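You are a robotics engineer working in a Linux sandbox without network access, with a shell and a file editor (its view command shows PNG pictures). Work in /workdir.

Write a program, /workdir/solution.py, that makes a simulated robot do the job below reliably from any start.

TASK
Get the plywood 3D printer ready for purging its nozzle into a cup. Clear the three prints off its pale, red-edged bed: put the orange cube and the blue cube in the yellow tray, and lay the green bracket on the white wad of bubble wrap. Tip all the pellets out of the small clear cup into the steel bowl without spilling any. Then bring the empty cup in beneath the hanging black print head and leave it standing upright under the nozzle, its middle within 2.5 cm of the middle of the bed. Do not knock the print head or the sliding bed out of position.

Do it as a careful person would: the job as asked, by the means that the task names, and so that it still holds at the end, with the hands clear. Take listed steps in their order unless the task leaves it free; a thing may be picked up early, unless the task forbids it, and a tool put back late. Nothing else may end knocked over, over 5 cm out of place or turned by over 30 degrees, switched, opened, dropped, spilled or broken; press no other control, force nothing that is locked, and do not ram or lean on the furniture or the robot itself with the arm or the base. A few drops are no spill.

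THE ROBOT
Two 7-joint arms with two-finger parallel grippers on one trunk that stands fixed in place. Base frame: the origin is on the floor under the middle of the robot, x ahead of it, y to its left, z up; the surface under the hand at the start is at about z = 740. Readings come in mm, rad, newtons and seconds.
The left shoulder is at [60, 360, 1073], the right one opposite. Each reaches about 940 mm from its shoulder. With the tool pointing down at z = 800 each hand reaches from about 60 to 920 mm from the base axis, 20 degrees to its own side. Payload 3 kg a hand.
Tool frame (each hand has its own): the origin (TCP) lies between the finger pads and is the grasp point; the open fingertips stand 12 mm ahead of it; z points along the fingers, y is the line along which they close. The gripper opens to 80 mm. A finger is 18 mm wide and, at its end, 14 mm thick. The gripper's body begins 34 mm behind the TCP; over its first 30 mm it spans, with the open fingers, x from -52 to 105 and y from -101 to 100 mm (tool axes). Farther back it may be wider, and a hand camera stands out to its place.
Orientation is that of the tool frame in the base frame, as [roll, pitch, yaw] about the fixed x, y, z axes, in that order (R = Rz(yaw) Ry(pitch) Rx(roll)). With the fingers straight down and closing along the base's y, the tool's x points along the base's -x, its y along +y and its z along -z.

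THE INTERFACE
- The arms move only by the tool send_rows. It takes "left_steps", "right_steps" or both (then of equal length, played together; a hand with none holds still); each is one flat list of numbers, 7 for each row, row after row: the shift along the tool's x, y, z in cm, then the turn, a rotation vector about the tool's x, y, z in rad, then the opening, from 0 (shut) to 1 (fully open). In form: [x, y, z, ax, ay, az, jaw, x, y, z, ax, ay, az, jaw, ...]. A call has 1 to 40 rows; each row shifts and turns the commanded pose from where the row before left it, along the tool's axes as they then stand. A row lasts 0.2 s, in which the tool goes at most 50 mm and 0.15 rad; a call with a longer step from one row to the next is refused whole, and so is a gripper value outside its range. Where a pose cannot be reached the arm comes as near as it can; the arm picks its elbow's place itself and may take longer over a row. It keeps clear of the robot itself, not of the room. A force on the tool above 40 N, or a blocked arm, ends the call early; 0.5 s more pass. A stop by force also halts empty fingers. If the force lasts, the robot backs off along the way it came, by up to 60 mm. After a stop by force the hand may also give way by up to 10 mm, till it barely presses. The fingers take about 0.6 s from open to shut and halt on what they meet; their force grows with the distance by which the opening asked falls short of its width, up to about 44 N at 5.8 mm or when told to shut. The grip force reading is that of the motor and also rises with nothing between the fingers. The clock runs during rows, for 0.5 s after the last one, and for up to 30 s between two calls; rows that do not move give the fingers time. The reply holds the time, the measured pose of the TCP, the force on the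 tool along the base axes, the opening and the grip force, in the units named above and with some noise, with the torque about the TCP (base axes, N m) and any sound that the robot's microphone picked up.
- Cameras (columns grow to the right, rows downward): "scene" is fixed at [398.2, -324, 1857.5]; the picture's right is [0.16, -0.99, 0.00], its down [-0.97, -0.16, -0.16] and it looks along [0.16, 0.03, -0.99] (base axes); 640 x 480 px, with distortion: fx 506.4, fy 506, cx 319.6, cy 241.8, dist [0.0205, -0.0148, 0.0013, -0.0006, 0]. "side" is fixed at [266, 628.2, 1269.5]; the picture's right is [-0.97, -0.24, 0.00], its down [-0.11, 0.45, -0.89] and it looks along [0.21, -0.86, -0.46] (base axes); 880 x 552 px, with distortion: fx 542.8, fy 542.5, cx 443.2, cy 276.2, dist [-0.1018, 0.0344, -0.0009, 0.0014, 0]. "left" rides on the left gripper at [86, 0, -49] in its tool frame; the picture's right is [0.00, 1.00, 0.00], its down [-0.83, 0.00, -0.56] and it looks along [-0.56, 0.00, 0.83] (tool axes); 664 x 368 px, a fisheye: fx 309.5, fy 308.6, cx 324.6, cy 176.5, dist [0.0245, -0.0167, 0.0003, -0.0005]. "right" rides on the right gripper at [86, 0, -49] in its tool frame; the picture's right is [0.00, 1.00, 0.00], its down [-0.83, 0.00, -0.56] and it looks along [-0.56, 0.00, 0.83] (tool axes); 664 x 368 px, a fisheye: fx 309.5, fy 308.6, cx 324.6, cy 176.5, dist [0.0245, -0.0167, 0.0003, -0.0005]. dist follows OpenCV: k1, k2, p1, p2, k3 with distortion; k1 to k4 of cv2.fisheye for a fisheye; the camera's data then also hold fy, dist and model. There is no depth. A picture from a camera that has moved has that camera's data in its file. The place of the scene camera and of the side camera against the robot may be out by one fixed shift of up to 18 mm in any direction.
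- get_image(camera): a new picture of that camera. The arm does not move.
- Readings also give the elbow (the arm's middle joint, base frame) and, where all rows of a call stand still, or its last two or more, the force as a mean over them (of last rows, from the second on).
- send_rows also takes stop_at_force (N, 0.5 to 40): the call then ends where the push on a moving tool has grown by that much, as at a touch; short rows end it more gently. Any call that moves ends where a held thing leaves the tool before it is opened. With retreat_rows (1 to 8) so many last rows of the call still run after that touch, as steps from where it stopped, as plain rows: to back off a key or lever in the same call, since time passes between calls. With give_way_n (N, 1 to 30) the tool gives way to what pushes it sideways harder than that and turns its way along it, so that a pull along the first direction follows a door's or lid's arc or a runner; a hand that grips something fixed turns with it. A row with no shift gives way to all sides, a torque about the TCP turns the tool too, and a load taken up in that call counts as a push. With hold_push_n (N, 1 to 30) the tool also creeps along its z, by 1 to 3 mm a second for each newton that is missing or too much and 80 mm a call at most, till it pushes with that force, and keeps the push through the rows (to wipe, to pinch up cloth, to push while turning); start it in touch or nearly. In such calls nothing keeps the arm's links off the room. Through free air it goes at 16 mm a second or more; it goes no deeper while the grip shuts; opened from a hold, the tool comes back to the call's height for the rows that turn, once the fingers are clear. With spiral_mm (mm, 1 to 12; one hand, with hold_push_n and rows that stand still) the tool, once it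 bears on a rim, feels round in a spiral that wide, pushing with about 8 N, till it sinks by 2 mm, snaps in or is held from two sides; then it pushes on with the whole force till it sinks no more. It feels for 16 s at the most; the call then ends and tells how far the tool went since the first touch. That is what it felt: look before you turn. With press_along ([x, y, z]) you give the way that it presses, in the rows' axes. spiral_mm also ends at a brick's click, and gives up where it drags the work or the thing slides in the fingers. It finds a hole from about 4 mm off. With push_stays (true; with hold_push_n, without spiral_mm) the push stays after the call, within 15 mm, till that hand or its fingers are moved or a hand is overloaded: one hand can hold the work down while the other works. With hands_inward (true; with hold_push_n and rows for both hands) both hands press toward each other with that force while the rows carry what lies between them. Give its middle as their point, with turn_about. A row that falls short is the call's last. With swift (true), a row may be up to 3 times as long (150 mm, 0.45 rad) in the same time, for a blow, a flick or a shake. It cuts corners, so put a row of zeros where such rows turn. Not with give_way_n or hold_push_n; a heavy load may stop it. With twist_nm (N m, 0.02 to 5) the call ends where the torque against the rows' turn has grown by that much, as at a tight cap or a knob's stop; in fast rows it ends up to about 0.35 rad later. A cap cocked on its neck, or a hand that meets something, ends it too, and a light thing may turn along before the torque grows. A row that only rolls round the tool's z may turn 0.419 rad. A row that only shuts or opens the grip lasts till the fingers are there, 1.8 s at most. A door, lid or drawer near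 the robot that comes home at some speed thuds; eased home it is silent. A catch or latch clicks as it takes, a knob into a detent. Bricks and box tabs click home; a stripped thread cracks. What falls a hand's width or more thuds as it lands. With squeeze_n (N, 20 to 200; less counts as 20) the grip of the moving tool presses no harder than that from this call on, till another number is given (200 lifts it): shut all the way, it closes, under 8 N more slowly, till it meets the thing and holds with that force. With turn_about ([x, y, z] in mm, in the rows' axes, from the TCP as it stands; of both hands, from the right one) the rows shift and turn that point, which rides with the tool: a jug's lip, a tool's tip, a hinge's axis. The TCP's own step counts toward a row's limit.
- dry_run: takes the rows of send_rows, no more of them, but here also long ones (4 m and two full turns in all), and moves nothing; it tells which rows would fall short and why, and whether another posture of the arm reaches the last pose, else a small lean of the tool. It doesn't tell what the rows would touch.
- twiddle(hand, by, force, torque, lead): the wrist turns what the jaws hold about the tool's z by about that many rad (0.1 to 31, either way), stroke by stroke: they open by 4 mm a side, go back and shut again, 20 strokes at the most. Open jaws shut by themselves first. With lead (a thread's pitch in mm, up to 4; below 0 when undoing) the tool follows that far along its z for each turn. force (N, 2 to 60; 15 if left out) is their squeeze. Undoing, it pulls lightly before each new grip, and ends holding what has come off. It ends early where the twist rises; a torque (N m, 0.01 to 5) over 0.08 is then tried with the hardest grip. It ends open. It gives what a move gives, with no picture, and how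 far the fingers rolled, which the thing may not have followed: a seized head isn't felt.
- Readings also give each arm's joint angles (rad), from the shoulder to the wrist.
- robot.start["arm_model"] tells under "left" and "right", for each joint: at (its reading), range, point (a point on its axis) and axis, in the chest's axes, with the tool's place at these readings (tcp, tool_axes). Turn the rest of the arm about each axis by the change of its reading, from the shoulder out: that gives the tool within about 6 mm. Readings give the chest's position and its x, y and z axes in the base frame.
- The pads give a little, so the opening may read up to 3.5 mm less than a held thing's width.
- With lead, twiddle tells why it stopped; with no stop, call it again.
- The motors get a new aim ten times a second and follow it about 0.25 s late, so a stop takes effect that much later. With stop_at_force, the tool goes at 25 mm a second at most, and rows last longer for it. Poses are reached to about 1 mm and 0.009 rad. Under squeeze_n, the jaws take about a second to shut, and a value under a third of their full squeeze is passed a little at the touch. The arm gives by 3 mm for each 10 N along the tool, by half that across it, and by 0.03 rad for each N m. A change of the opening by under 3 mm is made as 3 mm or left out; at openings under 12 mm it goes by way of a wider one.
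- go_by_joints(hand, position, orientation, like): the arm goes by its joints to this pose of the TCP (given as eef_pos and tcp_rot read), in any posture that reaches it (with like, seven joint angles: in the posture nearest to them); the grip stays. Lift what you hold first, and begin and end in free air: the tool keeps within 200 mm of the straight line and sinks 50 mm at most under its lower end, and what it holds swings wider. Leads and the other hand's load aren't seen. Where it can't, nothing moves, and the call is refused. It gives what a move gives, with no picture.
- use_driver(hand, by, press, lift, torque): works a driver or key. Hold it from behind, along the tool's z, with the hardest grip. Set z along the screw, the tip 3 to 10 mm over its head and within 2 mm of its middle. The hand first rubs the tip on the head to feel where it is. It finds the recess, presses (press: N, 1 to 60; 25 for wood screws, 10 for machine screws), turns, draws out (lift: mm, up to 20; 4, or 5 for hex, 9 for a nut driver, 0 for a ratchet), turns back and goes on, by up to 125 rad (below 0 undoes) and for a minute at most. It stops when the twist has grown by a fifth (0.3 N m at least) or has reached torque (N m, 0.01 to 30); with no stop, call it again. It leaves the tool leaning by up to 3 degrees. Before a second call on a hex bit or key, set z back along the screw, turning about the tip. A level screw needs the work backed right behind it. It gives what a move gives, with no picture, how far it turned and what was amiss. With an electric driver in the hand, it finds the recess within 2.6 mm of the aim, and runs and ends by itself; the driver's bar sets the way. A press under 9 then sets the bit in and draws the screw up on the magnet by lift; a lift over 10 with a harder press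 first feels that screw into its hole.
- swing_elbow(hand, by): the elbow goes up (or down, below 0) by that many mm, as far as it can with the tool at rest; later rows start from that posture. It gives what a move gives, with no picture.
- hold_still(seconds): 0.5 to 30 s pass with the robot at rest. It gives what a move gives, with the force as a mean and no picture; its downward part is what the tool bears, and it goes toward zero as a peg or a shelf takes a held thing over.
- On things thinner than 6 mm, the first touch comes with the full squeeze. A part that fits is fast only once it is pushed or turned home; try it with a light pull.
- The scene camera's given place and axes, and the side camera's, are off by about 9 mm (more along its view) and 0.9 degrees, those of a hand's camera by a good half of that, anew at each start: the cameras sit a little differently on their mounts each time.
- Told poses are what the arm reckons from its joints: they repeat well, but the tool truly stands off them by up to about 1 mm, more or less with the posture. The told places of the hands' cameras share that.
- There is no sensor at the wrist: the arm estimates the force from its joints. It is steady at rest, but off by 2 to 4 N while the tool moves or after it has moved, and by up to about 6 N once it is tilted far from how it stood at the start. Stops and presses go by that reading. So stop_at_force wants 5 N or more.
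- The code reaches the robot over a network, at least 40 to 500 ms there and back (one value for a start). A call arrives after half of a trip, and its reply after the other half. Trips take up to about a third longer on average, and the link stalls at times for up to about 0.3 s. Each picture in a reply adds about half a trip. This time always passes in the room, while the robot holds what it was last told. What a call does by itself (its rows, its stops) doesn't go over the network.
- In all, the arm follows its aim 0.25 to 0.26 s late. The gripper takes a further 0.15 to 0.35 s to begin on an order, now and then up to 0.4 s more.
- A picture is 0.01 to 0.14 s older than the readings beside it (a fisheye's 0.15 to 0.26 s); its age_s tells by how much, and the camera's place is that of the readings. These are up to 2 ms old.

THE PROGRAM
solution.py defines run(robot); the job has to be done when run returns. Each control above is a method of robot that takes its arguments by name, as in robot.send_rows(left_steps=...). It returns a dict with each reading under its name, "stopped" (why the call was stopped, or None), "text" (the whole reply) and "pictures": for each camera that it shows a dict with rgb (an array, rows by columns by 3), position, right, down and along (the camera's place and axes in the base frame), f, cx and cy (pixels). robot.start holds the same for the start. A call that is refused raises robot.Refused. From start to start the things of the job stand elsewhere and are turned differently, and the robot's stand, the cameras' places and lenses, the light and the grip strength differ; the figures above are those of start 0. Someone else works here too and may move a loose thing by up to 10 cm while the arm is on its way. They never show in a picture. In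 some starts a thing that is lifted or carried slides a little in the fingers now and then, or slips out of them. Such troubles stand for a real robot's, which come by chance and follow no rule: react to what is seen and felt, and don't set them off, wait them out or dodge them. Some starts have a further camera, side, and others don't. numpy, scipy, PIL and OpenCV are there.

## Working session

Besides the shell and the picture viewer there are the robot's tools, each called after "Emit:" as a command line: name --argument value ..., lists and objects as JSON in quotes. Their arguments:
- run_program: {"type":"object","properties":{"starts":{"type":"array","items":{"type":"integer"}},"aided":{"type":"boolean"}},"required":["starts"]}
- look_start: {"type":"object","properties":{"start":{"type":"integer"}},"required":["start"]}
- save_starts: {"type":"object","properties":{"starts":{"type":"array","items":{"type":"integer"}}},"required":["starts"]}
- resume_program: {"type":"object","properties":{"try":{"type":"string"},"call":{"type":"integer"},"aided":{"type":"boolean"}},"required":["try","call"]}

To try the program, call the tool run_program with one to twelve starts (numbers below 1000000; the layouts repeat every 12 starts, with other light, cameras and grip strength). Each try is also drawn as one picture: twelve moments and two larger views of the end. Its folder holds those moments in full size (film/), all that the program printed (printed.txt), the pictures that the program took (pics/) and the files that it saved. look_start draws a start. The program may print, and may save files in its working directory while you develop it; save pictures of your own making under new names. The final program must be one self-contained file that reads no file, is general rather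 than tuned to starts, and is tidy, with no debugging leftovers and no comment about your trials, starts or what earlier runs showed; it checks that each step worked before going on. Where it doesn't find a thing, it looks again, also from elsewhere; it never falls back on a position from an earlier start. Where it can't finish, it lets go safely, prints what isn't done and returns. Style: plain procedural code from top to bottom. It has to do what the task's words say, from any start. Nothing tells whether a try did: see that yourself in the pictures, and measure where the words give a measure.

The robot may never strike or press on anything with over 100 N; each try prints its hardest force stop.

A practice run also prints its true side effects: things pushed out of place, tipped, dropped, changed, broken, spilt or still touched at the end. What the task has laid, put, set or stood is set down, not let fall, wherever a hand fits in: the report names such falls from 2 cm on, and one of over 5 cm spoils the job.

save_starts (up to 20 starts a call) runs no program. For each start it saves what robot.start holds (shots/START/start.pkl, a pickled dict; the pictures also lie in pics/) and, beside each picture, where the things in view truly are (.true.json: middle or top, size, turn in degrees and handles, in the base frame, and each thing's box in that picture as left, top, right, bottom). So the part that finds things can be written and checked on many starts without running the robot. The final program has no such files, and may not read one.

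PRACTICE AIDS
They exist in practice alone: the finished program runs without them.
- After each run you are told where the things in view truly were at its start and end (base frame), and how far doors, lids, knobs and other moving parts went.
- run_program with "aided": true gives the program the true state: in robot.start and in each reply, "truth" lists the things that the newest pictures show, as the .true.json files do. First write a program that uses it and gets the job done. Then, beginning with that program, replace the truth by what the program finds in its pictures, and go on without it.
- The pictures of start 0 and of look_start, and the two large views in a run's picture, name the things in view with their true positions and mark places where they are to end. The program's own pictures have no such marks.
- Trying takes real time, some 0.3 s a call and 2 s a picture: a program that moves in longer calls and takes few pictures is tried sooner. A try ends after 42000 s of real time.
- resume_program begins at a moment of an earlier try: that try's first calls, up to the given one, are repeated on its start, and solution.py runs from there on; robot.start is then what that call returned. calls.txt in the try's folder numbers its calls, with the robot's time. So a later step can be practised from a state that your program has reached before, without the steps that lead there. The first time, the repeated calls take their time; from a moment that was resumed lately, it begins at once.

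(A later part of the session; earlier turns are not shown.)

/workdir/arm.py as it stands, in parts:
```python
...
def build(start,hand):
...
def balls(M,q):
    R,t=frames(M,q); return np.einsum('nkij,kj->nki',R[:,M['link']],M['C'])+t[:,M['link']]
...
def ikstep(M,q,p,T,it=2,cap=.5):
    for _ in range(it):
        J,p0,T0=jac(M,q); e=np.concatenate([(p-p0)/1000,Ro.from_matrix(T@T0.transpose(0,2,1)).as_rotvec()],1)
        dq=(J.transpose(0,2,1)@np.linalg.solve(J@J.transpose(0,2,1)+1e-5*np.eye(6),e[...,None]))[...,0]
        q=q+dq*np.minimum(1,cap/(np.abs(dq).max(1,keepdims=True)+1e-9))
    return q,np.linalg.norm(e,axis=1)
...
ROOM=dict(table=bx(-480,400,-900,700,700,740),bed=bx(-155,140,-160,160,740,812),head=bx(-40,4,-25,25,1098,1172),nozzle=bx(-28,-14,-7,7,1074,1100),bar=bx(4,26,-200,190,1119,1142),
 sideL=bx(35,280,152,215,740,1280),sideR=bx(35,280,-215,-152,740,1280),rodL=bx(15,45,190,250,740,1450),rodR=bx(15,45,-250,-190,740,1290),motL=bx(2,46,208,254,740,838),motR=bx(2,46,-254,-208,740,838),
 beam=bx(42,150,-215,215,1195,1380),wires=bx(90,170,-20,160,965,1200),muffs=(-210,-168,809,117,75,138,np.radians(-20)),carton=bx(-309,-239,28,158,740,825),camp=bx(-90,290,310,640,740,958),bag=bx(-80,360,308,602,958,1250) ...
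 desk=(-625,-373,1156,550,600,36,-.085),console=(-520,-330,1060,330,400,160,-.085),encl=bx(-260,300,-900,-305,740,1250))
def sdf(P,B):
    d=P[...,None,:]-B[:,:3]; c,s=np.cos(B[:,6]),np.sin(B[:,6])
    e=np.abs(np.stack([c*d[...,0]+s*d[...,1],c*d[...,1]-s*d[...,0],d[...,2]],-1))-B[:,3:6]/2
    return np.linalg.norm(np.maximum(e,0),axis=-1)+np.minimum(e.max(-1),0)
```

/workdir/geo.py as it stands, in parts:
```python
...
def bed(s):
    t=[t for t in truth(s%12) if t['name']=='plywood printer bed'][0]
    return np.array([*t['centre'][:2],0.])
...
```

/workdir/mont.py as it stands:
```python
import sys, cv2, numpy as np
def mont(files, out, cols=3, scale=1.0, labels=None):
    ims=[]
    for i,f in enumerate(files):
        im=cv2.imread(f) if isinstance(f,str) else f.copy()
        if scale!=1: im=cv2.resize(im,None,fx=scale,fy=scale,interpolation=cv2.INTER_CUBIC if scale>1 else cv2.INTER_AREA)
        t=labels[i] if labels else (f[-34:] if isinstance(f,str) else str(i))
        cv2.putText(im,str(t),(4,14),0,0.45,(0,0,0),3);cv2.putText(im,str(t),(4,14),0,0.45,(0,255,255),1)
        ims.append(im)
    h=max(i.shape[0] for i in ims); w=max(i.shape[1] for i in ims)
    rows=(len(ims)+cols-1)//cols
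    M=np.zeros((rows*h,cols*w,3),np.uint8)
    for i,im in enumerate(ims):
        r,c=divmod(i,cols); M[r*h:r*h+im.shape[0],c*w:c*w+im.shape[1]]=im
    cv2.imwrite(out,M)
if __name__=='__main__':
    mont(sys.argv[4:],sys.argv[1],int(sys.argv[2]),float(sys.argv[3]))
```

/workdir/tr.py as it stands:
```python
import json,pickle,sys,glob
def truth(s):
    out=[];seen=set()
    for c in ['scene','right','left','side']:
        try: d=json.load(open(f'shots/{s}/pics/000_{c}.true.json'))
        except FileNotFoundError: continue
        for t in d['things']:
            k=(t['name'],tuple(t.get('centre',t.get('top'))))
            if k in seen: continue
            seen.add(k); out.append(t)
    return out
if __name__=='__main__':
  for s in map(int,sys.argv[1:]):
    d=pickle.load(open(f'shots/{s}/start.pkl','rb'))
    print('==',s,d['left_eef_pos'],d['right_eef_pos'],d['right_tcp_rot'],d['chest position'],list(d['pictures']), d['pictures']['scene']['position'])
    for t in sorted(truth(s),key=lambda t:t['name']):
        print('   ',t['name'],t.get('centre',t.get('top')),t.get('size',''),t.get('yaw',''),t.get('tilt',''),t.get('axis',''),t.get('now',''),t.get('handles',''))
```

View /workdir/tmp/a.png

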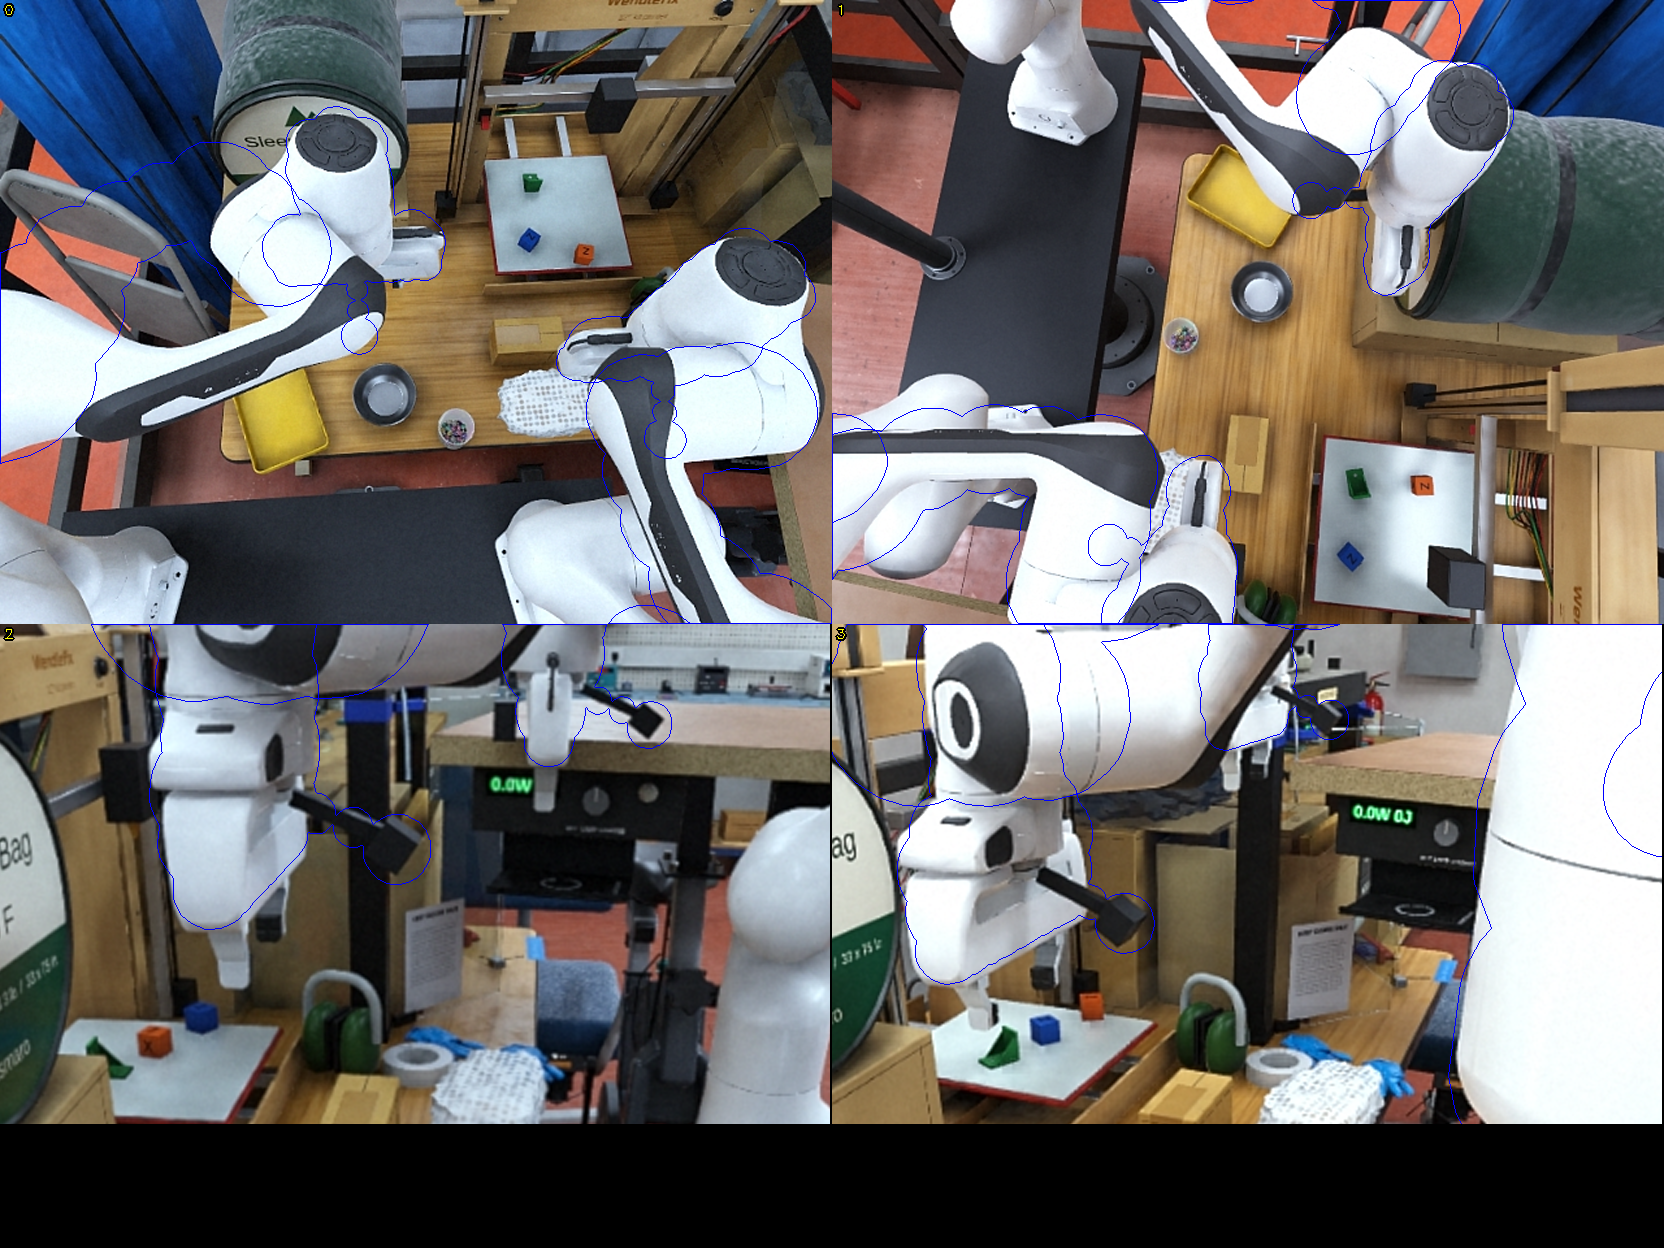

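```bash
cd /workdir && cat >> arm.py <<'E'
def aim(h,th,lam=0):
    h,th,lam=np.broadcast_arrays(h,th,lam)
    return Ro.from_euler('ZYX',np.stack([h,-th,180+lam],-1).reshape(-1,3),degrees=True).as_matrix()
def solve(M,p,h,th,lam,sw,n=5):
    """from an upright posture over p with elbow offset sw, tilt in n steps"""
    az=np.arctan2(p[:,1]-M['P'][0,1],p[:,0]-60); sg=M['A'][0,2]
    q7=sg*(az-(np.radians(h)-np.pi)); q7=(q7+.785+np.pi)%(2*np.pi)-np.pi-.785
    q=np.stack([sg*az+sw,0*az+.3,-sw,0*az+2.1,0*az,0*az+.75,q7],1)
    q,e=ikstep(M,q,p,aim(h,th*0,lam*0),4)
    for k in range(1,n+1): q,e=ikstep(M,q,p,aim(h,th*k/n,lam*k/n),2)
    q,e=ikstep(M,q,p,aim(h,th,lam),2)
    return q,e
def margin(M,q): return np.minimum(q-M['range'][:,0],M['range'][:,1]-q)
E
cat > t3.py <<'E'
from arm import *
import pickle,itertools,sys
st=pickle.load(open('shots/0/start.pkl','rb')); M=build(st,'right'); names=list(ROOM)
for bed in([695,-405,0],[795,-505,0]):
  B=np.array(list(ROOM.values()),float); B[:,:3]+=bed
  print('bed',bed,' columns: closing-axis azimuth 0(x),30,60,90(y),120,150: score/pitch')
  for x in(-110,-20,45,90):
    for y in(-110,-50,0,50,110):
      out=[]
      for ca in range(0,180,30):
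        G=np.array(list(itertools.product((ca-90,ca+90),range(-20,61,10),[0],(-1,-.5,0,.5,1))),float)
        p=np.tile(np.add(bed,[x,y,832.]),(len(G),1)); q,e=solve(M,p,*G.T)
        D=sdf(balls(M,q),B)-M['r'][:,None]; D[:,:,1]+=25; c=D.min((1,2)); m=margin(M,q).min(1)
        s=np.where(e<1e-3,np.minimum(c,m*100),-99); i=s.argmax(); out.append('%4d/%3d'%(s[i],G[i,1]))
      print('%5d %5d'%(x,y),'  '.join(out))
E
python3 t3.py
```

```text
bed [695, -405, 0]  columns: closing-axis azimuth 0(x),30,60,90(y),120,150: score/pitch
 -110  -110   45/ 60    -3/ 60    -1/ 20    20/-10    18/ 10    42/ 50
 -110   -50   58/ 40    49/ 50     9/ 30    17/  0    16/  0    60/ 10
 -110     0   51/ 20    65/ 20    55/ 20    41/-10    53/-10    53/ 20
 -110    50   53/-10    59/-10    65/ 10    53/ 20    49/-10    53/ 20
 -110   110   51/  0    47/ 30    67/ 10    55/ 20    61/  0    62/  0
  -20  -110   35/ 50    28/ 60    24/-20    23/-20   -12/-20    -4/ 30
  -20   -50   20/ 30    61/ 40    51/ 30    31/-20    15/-20     7/ 10
  -20     0   11/ 30    40/ 30    56/ 50    35/ 30    17/-20    16/ 60
  -20    50    7/ 20     7/-10    33/ 60    42/ 30    16/-20    23/ 30
  -20   110    3/ 40    -4/ 30     8/ 60    31/-20    24/-20    19/ 40
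   45  -110   -1/-20    25/ 60    23/ 60   -17/ 40   -37/ 30   -13/-10
   45   -50   -5/ 30    36/ 60    39/ 60     9/ 40    -4/ 10    -6/-10
   45     0  -15/-20    17/ 40    21/ 60    11/ 30    -9/  0    -3/ 60
   45    50  -15/-20   -10/-20    -4/-10     6/ 40     0/ 30     7/ 30
   45   110  -15/-20   -26/-10   -38/ 60   -10/ 50     0/-20    -8/ 40
   90  -110   -4/-10    25/ 60    -1/ 60   -35/ 50   -41/-20   -13/-10
   90   -50  -13/ 10     9/ 50    21/ 50    -1/ 50    -9/-10   -10/ 10
   90     0  -18/-20    -9/ 30     5/ 30     4/ 40   -11/-20   -15/-20
   90    50  -33/ 40   -21/ 20   -13/-20    -1/ 40   -18/ 20   -12/ 30
   90   110  -32/ 50   -42/ 10   -50/ 60   -30/ 60   -23/ 30   -14/ 40
bed [795, -505, 0]  columns: closing-axis azimuth 0(x),30,60,90(y),120,150: score/pitch
 -110  -110   45/ 60    -3/ 60    -1/-20    17/-20    18/ 10    42/ 50
 -110   -50   58/ 40    49/ 50    12/ 60    17/  0    28/ 20    65/ 10
 -110     0   51/ 20    70/ 20    57/ 40    41/-10    53/-10    53/ 20
 -110    50   53/ 10    59/ 10    73/ 20    65/ 20    49/-10    53/ 20
 -110   110   51/  0    47/ 30    70/ 20    66/ 20    61/  0    62/  0
  -20  -110   35/ 50    28/ 60    24/-20    23/-20     2/ 40    -4/ 30
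  -20   -50   20/ 30    61/ 40    51/ 30    31/-20    24/ 40     7/ 10
  -20     0   11/ 30    40/ 30    55/ 40    25/-20    17/-20    20/ 50
  -20    50    7/ 20     7/-10    33/ 60    38/ 30    16/-20    30/ 60
  -20   110    6/ 40    -4/ 30     8/ 60    31/-20    24/-20    21/ 60
   45  -110   -1/-20    -2/-10    -4/-10   -27/ 10   -41/ 40   -99/-20
   45   -50   -5/ 30    36/ 60    34/ 40     4/ 30    -4/-10   -12/ 30
   45     0  -15/ 20    17/ 40    17/ 50    11/ 30   -10/  0     0/ 50
   45    50  -15/-20   -10/ 20    -4/-10    15/ 50   -13/  0     7/ 30
   45   110  -12/ 40   -26/ 10   -38/ 60    -5/ 60     0/-20     8/ 50
   90  -110  -99/-20    25/ 60   -13/ 40   -36/ 50   -50/ 60   -99/-20
   90   -50  -99/-20     5/ 60    21/ 50    -1/ 60   -11/-20   -99/-20
   90     0  -99/-20    -9/ 30     5/ 30     4/ 40   -11/-20   -15/ 40
   90    50  -99/-20   -21/ 20   -13/ 20    -3/ 30   -18/-20     0/ 60
   90   110  -99/-20   -59/ 60   -52/ 40   -49/ 30   -26/-20     0/ 50
```

```bash
cd /workdir && cat > t4.py <<'E'
from arm import *
from geo import truth,bed
import pickle,itertools,sys,time
st=pickle.load(open('shots/0/start.pkl','rb')); M=build(st,'right'); names=list(ROOM)
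def fingers(w): 
    return np.array([(x,s*(w/2+y),z,r) for s in(-1,1) for x,y,z,r in((-3,7,5,8),(3,7,5,8),(0,10,-9,11),(0,16,-25,12))])
for s in range(12):
  b=bed(s); B0=np.array(list(ROOM.values()),float); B0[:,:3]+=b
  TT=[t for t in truth(s) if t['name'] in('test cube','printed bracket')]
  for t in TT:
    B=np.r_[B0,[[*o['centre'],*o['size'],np.radians(o['yaw'])] for o in TT if o is not t]]; nm=names+['o1','o2']
    hs=t['yaw']+(np.array([90,270]) if 'bra' in t['name'] else np.arange(4)*90)
    out=[]
    for mis in([(0,0)],[(15*np.cos(a),15*np.sin(a)) for a in np.arange(8)*np.pi/4],[(28*np.cos(a),28*np.sin(a)) for a in np.arange(8)*np.pi/4]):
        G=np.array([(h+d[0],th,d[1],sw) for h in hs for th in range(-20,61,10) for d in mis for sw in(-1.2,-.6,0,.6,1.2)],float)
        p=np.tile([*t['centre'][:2],832.],(len(G),1)); p[:,2]+=np.abs(G[:,2])*.4; q,e=solve(M,p,*G.T)
        D=sdf(balls(M,q),B)-M['r'][:,None]; D[:,:,1]+=20; D[:,:,-2:]+=10; c=D.min((1,2)); m=margin(M,q)
        F=fingers(50); Df=sdf(p[:,None]+F[:,:3]@aim(*G.T[:3]).transpose(0,2,1),B[-2:])-F[:,3:]; c=np.minimum(c,Df.min((1,2))+15)
        sc=np.where(e<1e-3,np.minimum(c,m.min(1)*100),-99); i=sc.argmax()
        out.append('%4d h%4d p%3d l%3d c%3d %-6s m%.2f j%d'%(sc[i],(G[i,0]+180)%360-180,G[i,1],G[i,2],c[i],nm[D[i].min(0).argmin()],m[i].min(),m[i].argmin()+1))
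        if sc[i]>25: break
    print(s,t['name'][-7:],(t['centre']-b)[:2].astype(int),int(t['yaw']),' | '.join(out))
E
time python3 t4.py
```

```text
0 st cube [ 23 -26] 43   23 h -47 p 40 l  0 c 23 wires  m0.88 j2 |   28 h -62 p 40 l  0 c 28 wires  m0.85 j2
0 st cube [  2 -83] -7   18 h 173 p-20 l  0 c 18 head   m0.86 j2 |   24 h -86 p 40 l 10 c 24 wires  m0.80 j2 |   36 h -97 p 10 l 28 c 36 head   m0.82 j6
0 bracket [-103  100] 4   48 h  94 p  0 l  0 c 48 sideL  m0.92 j7
1 st cube [-114  -36] 76   55 h  76 p 10 l  0 c 55 head   m0.80 j4
1 st cube [-76  68] -43   51 h  47 p 20 l  0 c 51 sideL  m0.60 j7
1 bracket [69 42] 88    5 h  -2 p 30 l  0 c  5 sideL  m0.43 j7 |    1 h   8 p 30 l-10 c  1 sideL  m0.68 j6 |    6 h -21 p 30 l 19 c  6 wires  m0.40 j7
2 st cube [-19  89] -112   25 h -22 p 60 l  0 c 25 motL   m0.56 j5
2 st cube [-23 -81] -169   33 h -79 p 40 l  0 c 33 o2     m0.74 j2
2 bracket [43 41] -5  -15 h -95 p-20 l  0 c-15 wires  m0.85 j2 |    0 h  74 p 30 l-10 c  0 wires  m0.96 j2 |   10 h  65 p 30 l-19 c 10 o1     m0.85 j6
3 st cube [ -6 -31] 166   19 h -14 p 40 l  0 c 19 o1     m0.23 j6 |   22 h  65 p 20 l-10 c 22 desk   m0.59 j7 |   38 h  76 p  0 l-28 c 38 bed    m0.39 j7
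3 st cube [ -40 -114] -29   31 h 151 p-10 l  0 c 31 o1     m1.02 j2
3 bracket [27 33] -89   17 h   1 p 40 l  0 c 17 wires  m0.31 j6 |   17 h  11 p 40 l-10 c 17 wires  m0.27 j6 |   33 h-159 p-20 l 19 c 33 head   m0.83 j6
4 st cube [ -48 -117] 120    7 h -60 p 60 l  0 c  7 o1     m1.04 j5 |   26 h -60 p 40 l-15 c 26 muffs  m0.99 j2
4 st cube [-29 -16] -35   21 h  55 p 50 l  0 c 21 desk   m1.07 j2 |   50 h  55 p 20 l-15 c 50 head   m0.70 j7
4 bracket [-7 68] 154    6 h  64 p 60 l  0 c  6 nozzle m0.99 j2 |   26 h-116 p  0 l 15 c 26 wires  m1.07 j2
5 st cube [ 4 40] 0   16 h   0 p 30 l  0 c 16 o2     m0.49 j7 |   25 h  10 p 30 l-10 c 25 wires  m0.58 j6
5 st cube [ 55 -38] -2    8 h  -2 p 50 l  0 c 12 o1     m0.08 j6 |   16 h -17 p 40 l  0 c 16 wires  m0.25 j7 |   22 h -30 p 40 l  0 c 22 wires  m0.56 j6
5 bracket [-54   8] -155   18 h -65 p 50 l  0 c 18 o1     m0.95 j2 |   23 h -54 p 60 l 10 c 23 o1     m0.85 j5 |   30 h -45 p 60 l 19 c 30 bed    m0.32 j5
6 st cube [33 73] -82   13 h   8 p 40 l  0 c 13 wires  m0.32 j6 |   18 h  18 p 20 l-10 c 18 wires  m0.77 j7 |   19 h  27 p 40 l-19 c 19 wires  m0.20 j6
6 st cube [-82 -55] 52   45 h  52 p 10 l  0 c 48 sideR  m0.46 j7
6 bracket [-78  65] -167   34 h -77 p 10 l  0 c 34 o1     m1.03 j4
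7 st cube [  -9 -112] 89   21 h 179 p-20 l  0 c 21 rodR   m0.91 j6 |   34 h 164 p-20 l  0 c 34 head   m0.87 j6
7 st cube [ 42 -55] -37   21 h -37 p 40 l  0 c 21 o1     m0.76 j6 |   30 h -47 p 50 l-10 c 30 wires  m0.93 j2
7 bracket [ 14 110] -60    5 h-150 p-20 l  0 c  5 head   m0.98 j2 |   35 h-139 p-20 l 10 c 35 sideL  m0.91 j6
8 st cube [73 10] -7    4 h  -7 p 40 l  0 c  4 wires  m0.33 j6 |    8 h -17 p 30 l-10 c  8 wires  m0.54 j7 |   12 h  12 p 20 l-19 c 12 bar    m0.86 j6
8 st cube [ 15 -32] -168   13 h -78 p 40 l  0 c 13 sideL  m0.74 j2 |   25 h  -3 p 40 l  0 c 29 wires  m0.25 j6
8 bracket [-108  -10] 14   57 h -76 p 20 l  0 c 57 o2     m0.71 j4
9 st cube [-80  44] 90   29 h -90 p 10 l  0 c 29 o2     m1.07 j4
9 st cube [-7 86] -46   -3 h-136 p  0 l  0 c -3 bar    m0.97 j2 |   26 h-146 p-10 l 10 c 26 o1     m0.95 j6
9 bracket [-99 101] -57   17 h  33 p-10 l  0 c 17 rodL   m0.33 j7 |   23 h-136 p 20 l 10 c 23 rodL   m1.12 j4 |   30 h-119 p 10 l  0 c 30 o2     m1.06 j4
10 st cube [ 5 43] -56    5 h 124 p-20 l  0 c  5 sideL  m0.44 j7 |   29 h  23 p 30 l-10 c 29 wires  m0.53 j6
10 st cube [-77  57] -76   37 h 104 p-10 l  0 c 37 o1     m0.96 j7
10 bracket [-121  -12] -33   52 h  57 p 10 l  0 c 52 carton m0.62 j7
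11 st cube [-32 -18] 67   25 h 157 p-20 l  0 c 25 o2     m0.76 j6
11 st cube [-19 -94] 124   23 h -56 p 40 l  0 c 23 o2     m1.02 j6 |   23 h 113 p  0 l-10 c 23 bar    m1.06 j6 |   23 h 104 p-10 l-19 c 23 muffs  m0.68 j6
11 bracket [-117  -54] -95    9 h 175 p 30 l  0 c  9 head   m1.01 j2 |   28 h-174 p  0 l 10 c 28 muffs  m0.73 j4
real	0m9.286s
user	0m8.405s
sys	0m0.992s
```

```bash
cd /workdir && cat > t5.py <<'E'
from arm import *
from geo import truth,bed
import pickle,itertools,sys,time
st=pickle.load(open('shots/0/start.pkl','rb')); M=build(st,'right'); names=list(ROOM)
def cyl(c,d,z0,z1): return [[c[0],c[1],(z0+z1)/2,d*.94,d*.39,z1-z0,a] for a in np.arange(4)*np.pi/4]
H=np.arange(-180,180,20)
print('        ',' '.join('%4d'%h for h in H))
for s in range(12):
  b=bed(s); B0=np.array(list(ROOM.values()),float); B0[:,:3]+=b
  T={t['name']:t for t in truth(s)}; cup=T['pellet cup']['centre']; bowl=T['sorting bowl']['centre']; tr=T['kitting tray floor']; w=T['wad of bubble wrap']
  B=np.r_[B0,[[*tr['top'][:2],755,200,140,30,np.radians(tr['yaw'])],[*w['centre'],*w['size'],np.radians(w['yaw'])],[40,-360,900,190,150,330,0]],cyl(bowl,124,740,786)]
  for nm,p0,th in(('grasp-50',[*cup[:2],806],-50),('pour 80',[*bowl[:2],822],80),('place-50',b+[0,0,878],-50)):
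    if nm[:2]=='pl' and s not in(0,1,2,8): continue
    G=np.array([(h,th,0,sw) for h in H for sw in(-1.2,-.6,0,.6,1.2)],float)
    p=np.tile(np.array(p0,float),(len(G),1)); q,e=solve(M,p,*G.T,n=10)
    D=sdf(balls(M,q),B)-M['r'][:,None]; D[:,-3:,:2]+=30
    if th>0: D[:,:,-4:]+=30
    c=D.min((1,2)); m=margin(M,q).min(1)*100
    sc=np.where(e<1e-3,np.minimum(c,m),-99).reshape(len(H),-1); i=sc.argmax(1); k=np.arange(len(H))*5+i
    print('%2d %-8s'%(s,nm),' '.join('%3d%s'%(max(v,-99),'j' if m[j]<c[j] else 'c') for v,j in zip(sc.max(1),k)))
E
time python3 t5.py
```

```text
         -180 -160 -140 -120 -100  -80  -60  -40  -20    0   20   40   60   80  100  120  140  160
 0 grasp-50 -24j -52j   7c  11c  -8c -11c   1c   7c   7c  -9c -21c   9c  16c -18j -34c -33c -13c  19j
 0 pour 80  -41c -30c  -5c  -1c  12c  24c  25c  34c  34c  39c  13j -99j -63j -75c  -6c  11c  32c -30c
 0 place-50  16j   4c   4c  -3c   0c -99c -99c -99c -99c -99c -99c -99c -99c -43c   1c  15c  19c  23j
 1 grasp-50 -65c -55j -69c -25c -27c -44c -32c  -9c   8c   8c   8c -23c -34c -23c  -6j  15j   2j  -9j
 1 pour 80  -18c  -7c  28c  29c  28c  25c  25c  29c  37c  32j  16j -36j -82j -59j  -8c  -6c  26c  -5c
 1 place-50   0j -10c  -8c  -7c  -6c -43c -52c -36c -99c -99c -99c -85c -52c -43c   1c  15c  29c   3j
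 2 grasp-50 -20j -22j  -6c  -5c -26c -47c -13c  -6c  -6c  -6c -22c  -2c  41c -20j   1j  11c  15c  19c
 2 pour 80    4c   6c  -4c  -2c   7c  19c  29c  38c  47c  51c  50j   0j -82j -55j  16c  28c  42c  15c
 2 place-50   7j  -7c  -8c  -8c  -6c -43c -52c -99c -99c -99c -99c -99c -52c -43c   1c  10c  23c  16j
 3 grasp-50 -43j -25j  -6c  -6c   0c -17c -40c -16c  -5c  -6c  -2c  18c -13c -34c -29c   4c  16c   4j
 3 pour 80  -63c -52c -13c  11c  21c  27c  33c  39c  46c  44j  18j -66j -71j -96j -11c   7c  20c -26c
 4 grasp-50   9c  -3j -47j  -1j  32c  32c  21c -15c -34c -34c  -9c  27c   8c  -8c -27j  -6j  11c  16c
 4 pour 80  -99c -95c -99c -17c   3c  18c  31c  40c  49c  51c  17j -96j -49j -86c -11c   6c   2c -38c
 5 grasp-50 -11j -51j   1c   5c -20c -20c  -2c   1c   0c  -1c -30c  -5c  39c -24j  -2j  -7c  14c  18c
 5 pour 80  -15c  -4c  -7c  -3c   7c  19c  30c  34c  40c  51c  49j  -9j -68j -38j   0c  19c  40c  -4c
 6 grasp-50   6j -42j -28j  18j  23j  30j  40j  39c  37c  26c  -4c -14c   5c  41c -29j  -7j  18c  16j
 6 pour 80  -99c -99c -99c -99c  -3c  14c  26c  34c  37c  47c  26j -89j -47j -91c  -7c   9c  -7c -57c
 7 grasp-50 -39j -33j   0c -19c -27c -21c -16c -45c -31c   0c  -6c  -6c   4c -28j  -5j  17c  12j   7j
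 7 pour 80  -55c -44c  -5c   1c  13c  24c  30c  34c  37c  45c  35j -42j -64j -58c -11c   0c  28c -17c
 8 grasp-50 -56j -24j   1c  -4c   2c  -1c -30c  -6c   0c  -6c   4c  22c  -5c -18c   5c   7c  10j -33c
 8 pour 80  -75c -64c -25c  22c  25c  24c  24c  33c  34c  38j  21j -62j -78j -17c  -3c  16c  15c -52c
 8 place-50   6j  -8c  -1c  -6c  -6c -43c -52c -99c -99c -99c -99c -85c -52c -43c   1c  14c  25j   1j
 9 grasp-50  14c -11j -52j   6j   5c -13c   0c  29c  37c  41c  20c -11c -18c -18c -24j  -2j   9c  13c
 9 pour 80    0c -18c  20c  36c  41c  48c  51c  47j  30j  16j -22j -89j -99c -17c -19c -29c -22c -17c
10 grasp-50 -13j -46j -22j  10j  18j  23j  34j  17c  37c  28c   5c  -4c   8c  41c -11j  14j   8c  11c
10 pour 80  -99c -91c -52c -12c   5c  20c  24c  32c  34c  40c  17j -97j -51j -85c -11c   5c   7c -33c
11 grasp-50 -37j -42j   0c  -5c   1c  -2c -33c  -9c   0c  -6c   1c  25c   5c -24j   0j  14c   9c  -1c
11 pour 80  -92c -81c -42c   6c  17c  24c  25c  30c  36c  43c  37j -41j -69j -34j  -3c  17c  -2c -60c
real	0m1.285s
user	0m1.367s
sys	0m0.120s
```

```bash
cd /workdir
cat > solution.py <<'E'
import numpy as np, pickle, time
from scipy.spatial.transform import Rotation as Ro
def pose(r,h): return np.array(r[h+'_eef_pos']),Ro.from_euler('xyz',r[h+'_tcp_rot']).as_matrix()
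def aim(p): return Ro.from_euler('ZYX',[p[3],-p[4],180+p[5]],degrees=True).as_matrix()
def run(robot):
    S={'r':robot.start}; log=[]; pics=[]
    for h in('left','right'): S[h]=np.r_[robot.start[h+'_eef_pos'],180,0,0]
    def go(h,*W,jaw=80,chunk=40,step=35,deg=7.5,**kw):
        p0,R0=pose(S['r'],h); rows=[]
        for w in W:
            w=np.array(w,float); d=w-S[h]; n=int(max(np.linalg.norm(d[:3])/step,np.linalg.norm(d[3:])/deg))+1
            for u in np.linspace(S[h],w,n+1)[1:]:
                R=aim(u); rows.append([*(R0.T@(u[:3]-p0)/10),*Ro.from_matrix(R0.T@R).as_rotvec(),jaw/80]); p0,R0=u[:3],R
            S[h]=w
        for k in range(0,len(rows),chunk):
            q0=S['r'][h+'_joint angles']; t0=S['r']['time']
            r=robot.send_rows(**{h+'_steps':[float(v) for v in np.ravel(rows[k:k+chunk])]},**kw)
            log.append(dict(h=h,q0=q0,rows=rows[k:k+chunk],q1=r[h+'_joint angles'],pose0=pose(S['r'],h),pose1=pose(r,h),dt=r['time']-t0))
            S['r']=r
            if r['stopped']: break
        p1,R1=pose(r,h)
        print(h,w.round(),'t',r['time'],'err',(p1-w[:3]).round(1),r['stopped'],np.round(r[h+'_joint angles'],2),r[h+'_wrist_force'],r[h+'_gripper_width'],r[h+'_grip_force'],{k:v for k,v in r.items() if k not in robot.start and 'allow' not in k})
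    def shot(c):
        r=robot.get_image(camera=c); pics.append((c,r['pictures'][c],{k:v for k,v in S['r'].items() if k!='pictures'},r['truth']))
        print('   ',[(t['name'],t['centre'],t.get('tilt')) for t in r['truth'] if 'cup' in t['name'] or 'bowl' in t['name'] or 'pellet' in t['name']])
    go('left',(400,430,1200,90,0,0))
    go('right',(400,-300,1100,180,0,0),(690,-430,1000,180,-45,0)); shot('right')
    go('right',(690,-430,1000,180,-60,0),chunk=1,deg=4); shot('right')
    go('right',(720,-500,1000,205,-55,0)); shot('right')
    go('right',(720,-390,1000,160,-55,0)); shot('right')
    go('right',(600,-350,950,180,0,0),(497,-181,900,160,0,0)); shot('right')
    th=-45; h=160
    def at(c,h,th,loc): return np.r_[np.array(c)-aim([0,0,0,h,th,0])@loc,h,th,0]
    G=at((497,-181,802),h,th,[0,0,4]); P=at((497,-181,802),h,th,[0,0,60])
    go('right',P); shot('right'); shot('side')
    go('right',G,step=8); shot('right')
    go('right',G,jaw=0,squeeze_n=20); go('right',G,jaw=0); shot('right'); shot('side')
    go('right',G+[0,0,30,0,0,0],step=8,jaw=0); shot('right')
    R=aim(G); lip=R.T@(np.array([497+32*np.cos(np.radians(h+180)),-181+32*np.sin(np.radians(h+180)),820])-G[:3]); print('lip',lip)
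    go('right',(497,-170,880,160,-10,0),(490,-150,880,330,-10,0),jaw=0); shot('right')
    h1=330; u=np.array([np.cos(np.radians(h1)),np.sin(np.radians(h1)),0]); b=np.array([455,-59,0])
    go('right',at(b+10*u+[0,0,850],h1,10,lip),jaw=0,step=15,deg=5); shot('right'); shot('left'); shot('scene')
    go('right',at(b+10*u+[0,0,815],h1,30,lip),jaw=0,step=15,deg=5); shot('right'); shot('scene')
    for t,z in((45,795),(55,788),(65,785),(75,785),(85,790)):
        go('right',at(b+10*u+[0,0,z],h1,t,lip),jaw=0,step=15,deg=2); shot('right')
    shot('left'); shot('scene'); shot('side')
    go('right',at(b+10*u+[0,0,820],h1,45,lip),at(b+10*u+[0,0,880],h1,0,lip),jaw=0); shot('right')
    pickle.dump((log,pics,robot.start['arm_model']),open('exp1.pkl','wb'))
E
```

```text
(no output)
```

Emit:
run_program --starts '[0]' --aided true

```text
start 0: the program ran to its end; ended at 58 s after 49 calls; force stops 0; side effects: pellet cup tipped; pellet cup is still touched; picture: runs/005_start0/film.png
truly, at the start (base frame, mm): test cube middle [818.0, -481.0, 827.0], turned 43.0 degrees; kitting tray floor top [492.0, 109.0, 743.0], turned 10.0 degrees; test cube middle [797.0, -538.0, 827.0], turned -7.0 degrees; printed bracket middle [692.0, -355.0, 832.0], turned 4.0 degrees; wad of bubble wrap middle [387.0, -484.0, 775.0], turned -98.0 degrees; pellet cup middle [497.0, -181.0, 780.0], turned 168.0 degrees; sorting bowl middle [455.0, -59.0, 763.0], turned 95.0 degrees; plywood printer bed middle [795.0, -455.0, 804.0], slid to 60.0 (shut -60.0, open 60.0); bike load selector dial middle [286.0, -591.0, 1100.0], turned to 0.0 degrees (shut 0.0, open 120.0); bike desk middle [178.0, -750.0, 1136.0], slid to -0.0 (shut 0.0, open 100.0); small carton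 middle [521.0, -362.0, 782.0], turned -90.0 degrees
truly, at the end (base frame, mm): test cube middle [818.0, -481.0, 827.0], turned 43.0 degrees; kitting tray floor top [492.0, 109.0, 743.0], turned 10.0 degrees; test cube middle [797.0, -538.0, 827.0], turned -7.0 degrees; printed bracket middle [692.0, -355.0, 832.0], turned 4.0 degrees; wad of bubble wrap middle [387.0, -484.0, 775.0], turned -98.0 degrees; pellet cup middle [508.0, -90.0, 874.0], turned -19.0 degrees; sorting bowl middle [460.0, -62.0, 763.0], turned 96.0 degrees; plywood printer bed middle [795.0, -455.0, 804.0], slid to 60.0 (shut -60.0, open 60.0); kitting tray middle [492.0, 109.0, 755.0], turned 10.0 degrees; small carton middle [521.0, -362.0, 782.0], turned -90.0 degrees; camping carton middle [895.0, 20.0, 849.0], turned -90.0 degrees; plywood printer power switch middle [839.0, -283.0, 1034.0], turned to -0.0 degrees (shut 0.0, open 50.0)
truly, parts that move: plywood printer bed slides from -60 (shut) to 60 (open) mm: 60 at the start, 60 to 60 on the way, 60 at the end; bike load selector dial turns from 0 (shut) to 120 (open) degrees: 0 at the start, 0 to 0 on the way, 0 at the end; bike desk slides from 0 (shut) to 100 (open) mm: -0 at the start, -0 to -0 on the way, -0 at the end; plywood printer print head slides from -120 (shut) to 120 (open) mm: 0 at the start, 0 to 0 on the way, 0 at the end; plywood printer gantry slides from 0 (shut) to 250 (open) mm: 240 at the start, 240 to 240 on the way, 240 at the end; plywood printer power switch turns from 0 (shut) to 50 (open) degrees: -0 at the start, -0 to -0 on the way, -0 at the end; plywood printer home button slides from 0 (shut) to 3 (open) mm: -0 at the start, -0 to -0 on the way, -0 at the end
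ng bowl', [455.0, -59.0, 763.0], 0)]
right [492. -80. 870. 330.  10.   0.] t 39.3 err [ 0.5 -0.2 -0. ] None [ 1.65  0.43 -0.98  2.39  0.42  0.48 -2.28] [0.8, -0.2, -0.6] 62.8 17.3 {}
    [('pellet cup', [508.0, -90.0, 853.0], 55), ('sorting bowl', [455.0, -59.0, 763.0], 0)]
    [('pellet cup', [508.0, -90.0, 853.0], 55), ('sorting bowl', [455.0, -59.0, 763.0], 0)]
    [('pellet cup', [508.0, -90.0, 853.0], 55), ('sorting bowl', [455.0, -59.0, 763.0], 0)]
right [484. -76. 845. 330.  30.   0.] t 41.7 err [-0.4 -0.1  0.5] None [ 1.9   0.72 -1.08  2.46  0.38  0.27 -2.03] [0.8, -0.9, -0.1] 62.8 17.9 {}
    [('pellet cup', [503.0, -88.0, 836.0], 75), ('sorting bowl', [455.0, -59.0, 763.0], 0)]
    [('pellet cup', [503.0, -88.0, 836.0], 75), ('sorting bowl', [455.0, -59.0, 763.0], 0)]
right [477. -72. 830. 330.  45.   0.] t 44.4 err [ 0.3  0.9 -0.3] None [ 2.06  1.02 -1.1   2.46  0.4   0.22 -1.82] [1.6, 0.1, -0.2] 62.7 17.1 {}
    [('pellet cup', [498.0, -84.0, 827.0], 90), ('sorting bowl', [455.0, -59.0, 763.0], 0)]
right [471. -68. 825. 330.  55.   0.] t 46.5 err [-0.5 -0.3  0.4] None [ 2.18  1.22 -1.11  2.45  0.44  0.26 -1.72] [-0.4, -1.0, 1.6] 62.7 17.0 {}
    [('pellet cup', [493.0, -82.0, 827.0], 99), ('sorting bowl', [455.0, -59.0, 763.0], 0)]
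right [466. -65. 823. 330.  65.   0.] t 48.6 err [ 0.1  0.1 -0.1] None [ 2.29  1.43 -1.11  2.43  0.42  0.33 -1.58] [0.5, -0.2, 0.7] 62.7 17.2 {}
    [('pellet cup', [487.0, -78.0, 829.0], 110), ('sorting bowl', [455.0, -59.0, 763.0], 0)]
right [460. -62. 823. 330.  75.   0.] t 51.5 err [-0.1  0.3  0.5] None [ 2.27  1.37 -1.12  2.4  -0.17  0.41 -1.06] [-1.2, -0.2, 4.0] 62.5 17.6 {}
    [('pellet cup', [480.0, -74.0, 833.0], 120), ('sorting bowl', [455.0, -59.0, 763.0], 0)]
right [454. -59. 826. 330.  85.   0.] t 53.6 err [-0.4 -0.2 -0.4] None [ 2.34  1.5  -1.1   2.35 -0.22  0.55 -0.96] [-0.3, -1.2, 2.5] 62.5 16.6 {}
    [('pellet cup', [472.0, -69.0, 840.0], 130), ('sorting bowl', [453.0, -58.0, 773.0], 17)]
    [('pellet cup', [472.0, -69.0, 840.0], 130), ('sorting bowl', [453.0, -58.0, 773.0], 17)]
    [('pellet cup', [472.0, -69.0, 840.0], 130), ('sorting bowl', [453.0, -58.0, 773.0], 17)]
    [('pellet cup', [472.0, -69.0, 840.0], 130), ('sorting bowl', [453.0, -58.0, 773.0], 17)]
right [494. -82. 894. 330.   0.   0.] t 57.8 err [ 0.5 -0.  -0.3] None [ 1.2   0.23 -0.62  2.34  0.25  0.62 -2.23] [1.4, 1.1, -2.3] 62.5 16.7 {}
    [('pellet cup', [508.0, -90.0, 874.0], 45), ('sorting bowl', [460.0, -62.0, 763.0], 0)]
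```

```bash
cd /workdir; d=$(ls -d runs/* | tail -1); head -32 $d/printed.txt | cut -c1-220; python3 mont.py tmp/a.png 3 1 $(ls $d/pics/*_right.png | grep -v 000_ | tail -n +5) $(ls $d/pics/*_left.png | grep -v 000_|head -1)
```

```text
left [ 400.  430. 1200.   90.    0.    0.] t 3.5 err [-0.1  0.1  0.7] None [ 0.87 -0.97 -0.68  2.32 -0.55  1.66 -1.19] [-0.3, -0.2, -0.3] 80.0 0.1 {}
right [ 690. -430. 1000.  180.  -45.    0.] t 7.6 err [-0.1  0.  -0.4] None [-0.23  0.25  0.29  2.11  1.59 -0.08 -1.61] [1.1, -1.2, 1.2] 80.0 0.1 {}
    [('pellet cup', [497.0, -181.0, 780.0], 0), ('sorting bowl', [455.0, -59.0, 763.0], 0)]
right [ 690. -430. 1000.  180.  -60.    0.] t 12.5 err [-0.3 -0.1  1. ] None [ 0.62  0.27 -0.71  2.1   2.6   0.27 -2.49] [-0.5, -1.9, 0.2] 80.0 0.0 {}
    [('pellet cup', [497.0, -181.0, 780.0], 0), ('sorting bowl', [455.0, -59.0, 763.0], 0)]
right [ 720. -500. 1000.  205.  -55.    0.] t 14.2 err [ 0.1  1.1 -0.8] None [ 0.32  0.37 -0.64  2.02  1.7   0.73 -2.01] [-1.1, -0.1, -0.2] 80.0 0.0 {}
    [('pellet cup', [497.0, -181.0, 780.0], 0), ('sorting bowl', [455.0, -59.0, 763.0], 0)]
right [ 720. -390. 1000.  160.  -55.    0.] t 16.6 err [ 1.1  0.1 -0.1] None [ 0.92  0.63 -0.92  1.81  2.69 -0.1  -2.05] [-0.4, 0.0, 2.2] 80.0 0.0 {}
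    [('pellet cup', [497.0, -181.0, 780.0], 0), ('sorting bowl', [455.0, -59.0, 763.0], 0)]
right [ 497. -181.  900.  160.    0.    0.] t 21.5 err [ 0.6 -0.9 -0.8] None [ 1.87  0.66 -1.44  2.43  0.92  0.86  0.1 ] [1.2, 0.0, -0.2] 80.0 0.1 {}
    [('pellet cup', [497.0, -181.0, 780.0], 0), ('sorting bowl', [455.0, -59.0, 763.0], 0)]
right [ 457. -166.  844.  160.  -45.    0.] t 23.9 err [ 0.4 -0.2  0.6] None [ 2.02  0.96 -0.97  2.52  1.81 -0.04 -0.18] [1.0, -0.6, 2.1] 80.0 0.1 {}
    [('pellet cup', [497.0, -181.0, 780.0], 0), ('sorting bowl', [455.0, -59.0, 763.0], 0)]
    [('pellet cup', [497.0, -181.0, 780.0], 0), ('sorting bowl', [455.0, -59.0, 763.0], 0)]
right [ 494. -180.  805.  160.  -45.    0.] t 26.4 err [-0.3  1.1 -0.3] None [ 1.96  1.23 -0.98  2.4   2.04  0.14 -0.29] [0.2, 1.0, 2.2] 80.0 0.0 {}
    [('pellet cup', [497.0, -181.0, 780.0], 0), ('sorting bowl', [455.0, -59.0, 763.0], 0)]
right [ 494. -180.  805.  160.  -45.    0.] t 28.1 err [-0.2 -0.6 -0. ] None [ 1.96  1.23 -0.98  2.4   2.03  0.15 -0.3 ] [-1.4, -0.6, 2.2] 63.0 12.9 {}
right [ 494. -180.  805.  160.  -45.    0.] t 28.9 err [-0.2 -0.8  0.2] None [ 1.96  1.23 -0.98  2.4   2.04  0.16 -0.3 ] [0.0, -0.4, 1.3] 62.8 17.5 {}
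    [('pellet cup', [497.0, -181.0, 780.0], 1), ('sorting bowl', [455.0, -59.0, 763.0], 0)]
    [('pellet cup', [497.0, -181.0, 780.0], 1), ('sorting bowl', [455.0, -59.0, 763.0], 0)]
right [ 494. -180.  835.  160.  -45.    0.] t 30.9 err [-0.1  0.5 -0.4] None [ 1.96  1.12 -1.02  2.44  1.92  0.09 -0.26] [0.2, -0.3, -0.7] 62.8 16.8 {}
    [('pellet cup', [498.0, -180.0, 809.0], 1), ('sorting bowl', [455.0, -59.0, 763.0], 0)]
lip [-3.53553391e+01  4.00625359e-14  1.38994949e+01]
right [ 490. -150.  880.  330.  -10.    0.] t 37.4 err [0.1 0.1 0.1] None [ 1.36  0.29 -0.93  2.37  0.55  0.78 -2.6 ] [0.7, -0.2, -1.6] 62.8 18.1 {}
    [('pellet cup', [500.0, -157.0, 858.0], 35), ('sorting bowl', [455.0, -59.0, 763.0], 0)]
right [492. -80. 870. 330.  10.   0.] t 39.3 err [ 0.5 -0.2 -0. ] None [ 1.65  0.43 -0.98  2.39  0.42  0.48 -2.28] [0.8, -0.2, -0.6] 62.8 17.3 {}
    [('pellet cup', [508.0, -90.0, 853.0], 55), ('sorting bowl', [455.0, -59.0, 763.0], 0)]
    [('pellet cup', [508.0, -90.0, 853.0], 55), ('sorting bowl', [455.0, -59.0, 763.0], 0)]
    [('pellet cup', [508.0, -90.0, 853.0], 55), ('sorting bowl', [455.0, -59.0, 763.0], 0)]
right [484. -76. 845. 330.  30.   0.] t 41.7 err [-0.4 -0.1  0.5] None [ 1.9   0.72 -1.08  2.46  0.38  0.27 -2.03] [0.8, -0.9, -0.1] 62.8 17.9 {}
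    [('pellet cup', [503.0, -88.0, 836.0], 75), ('sorting bowl', [455.0, -59.0, 763.0], 0)]
    [('pellet cup', [503.0, -88.0, 836.0], 75), ('sorting bowl', [455.0, -59.0, 763.0], 0)]
```

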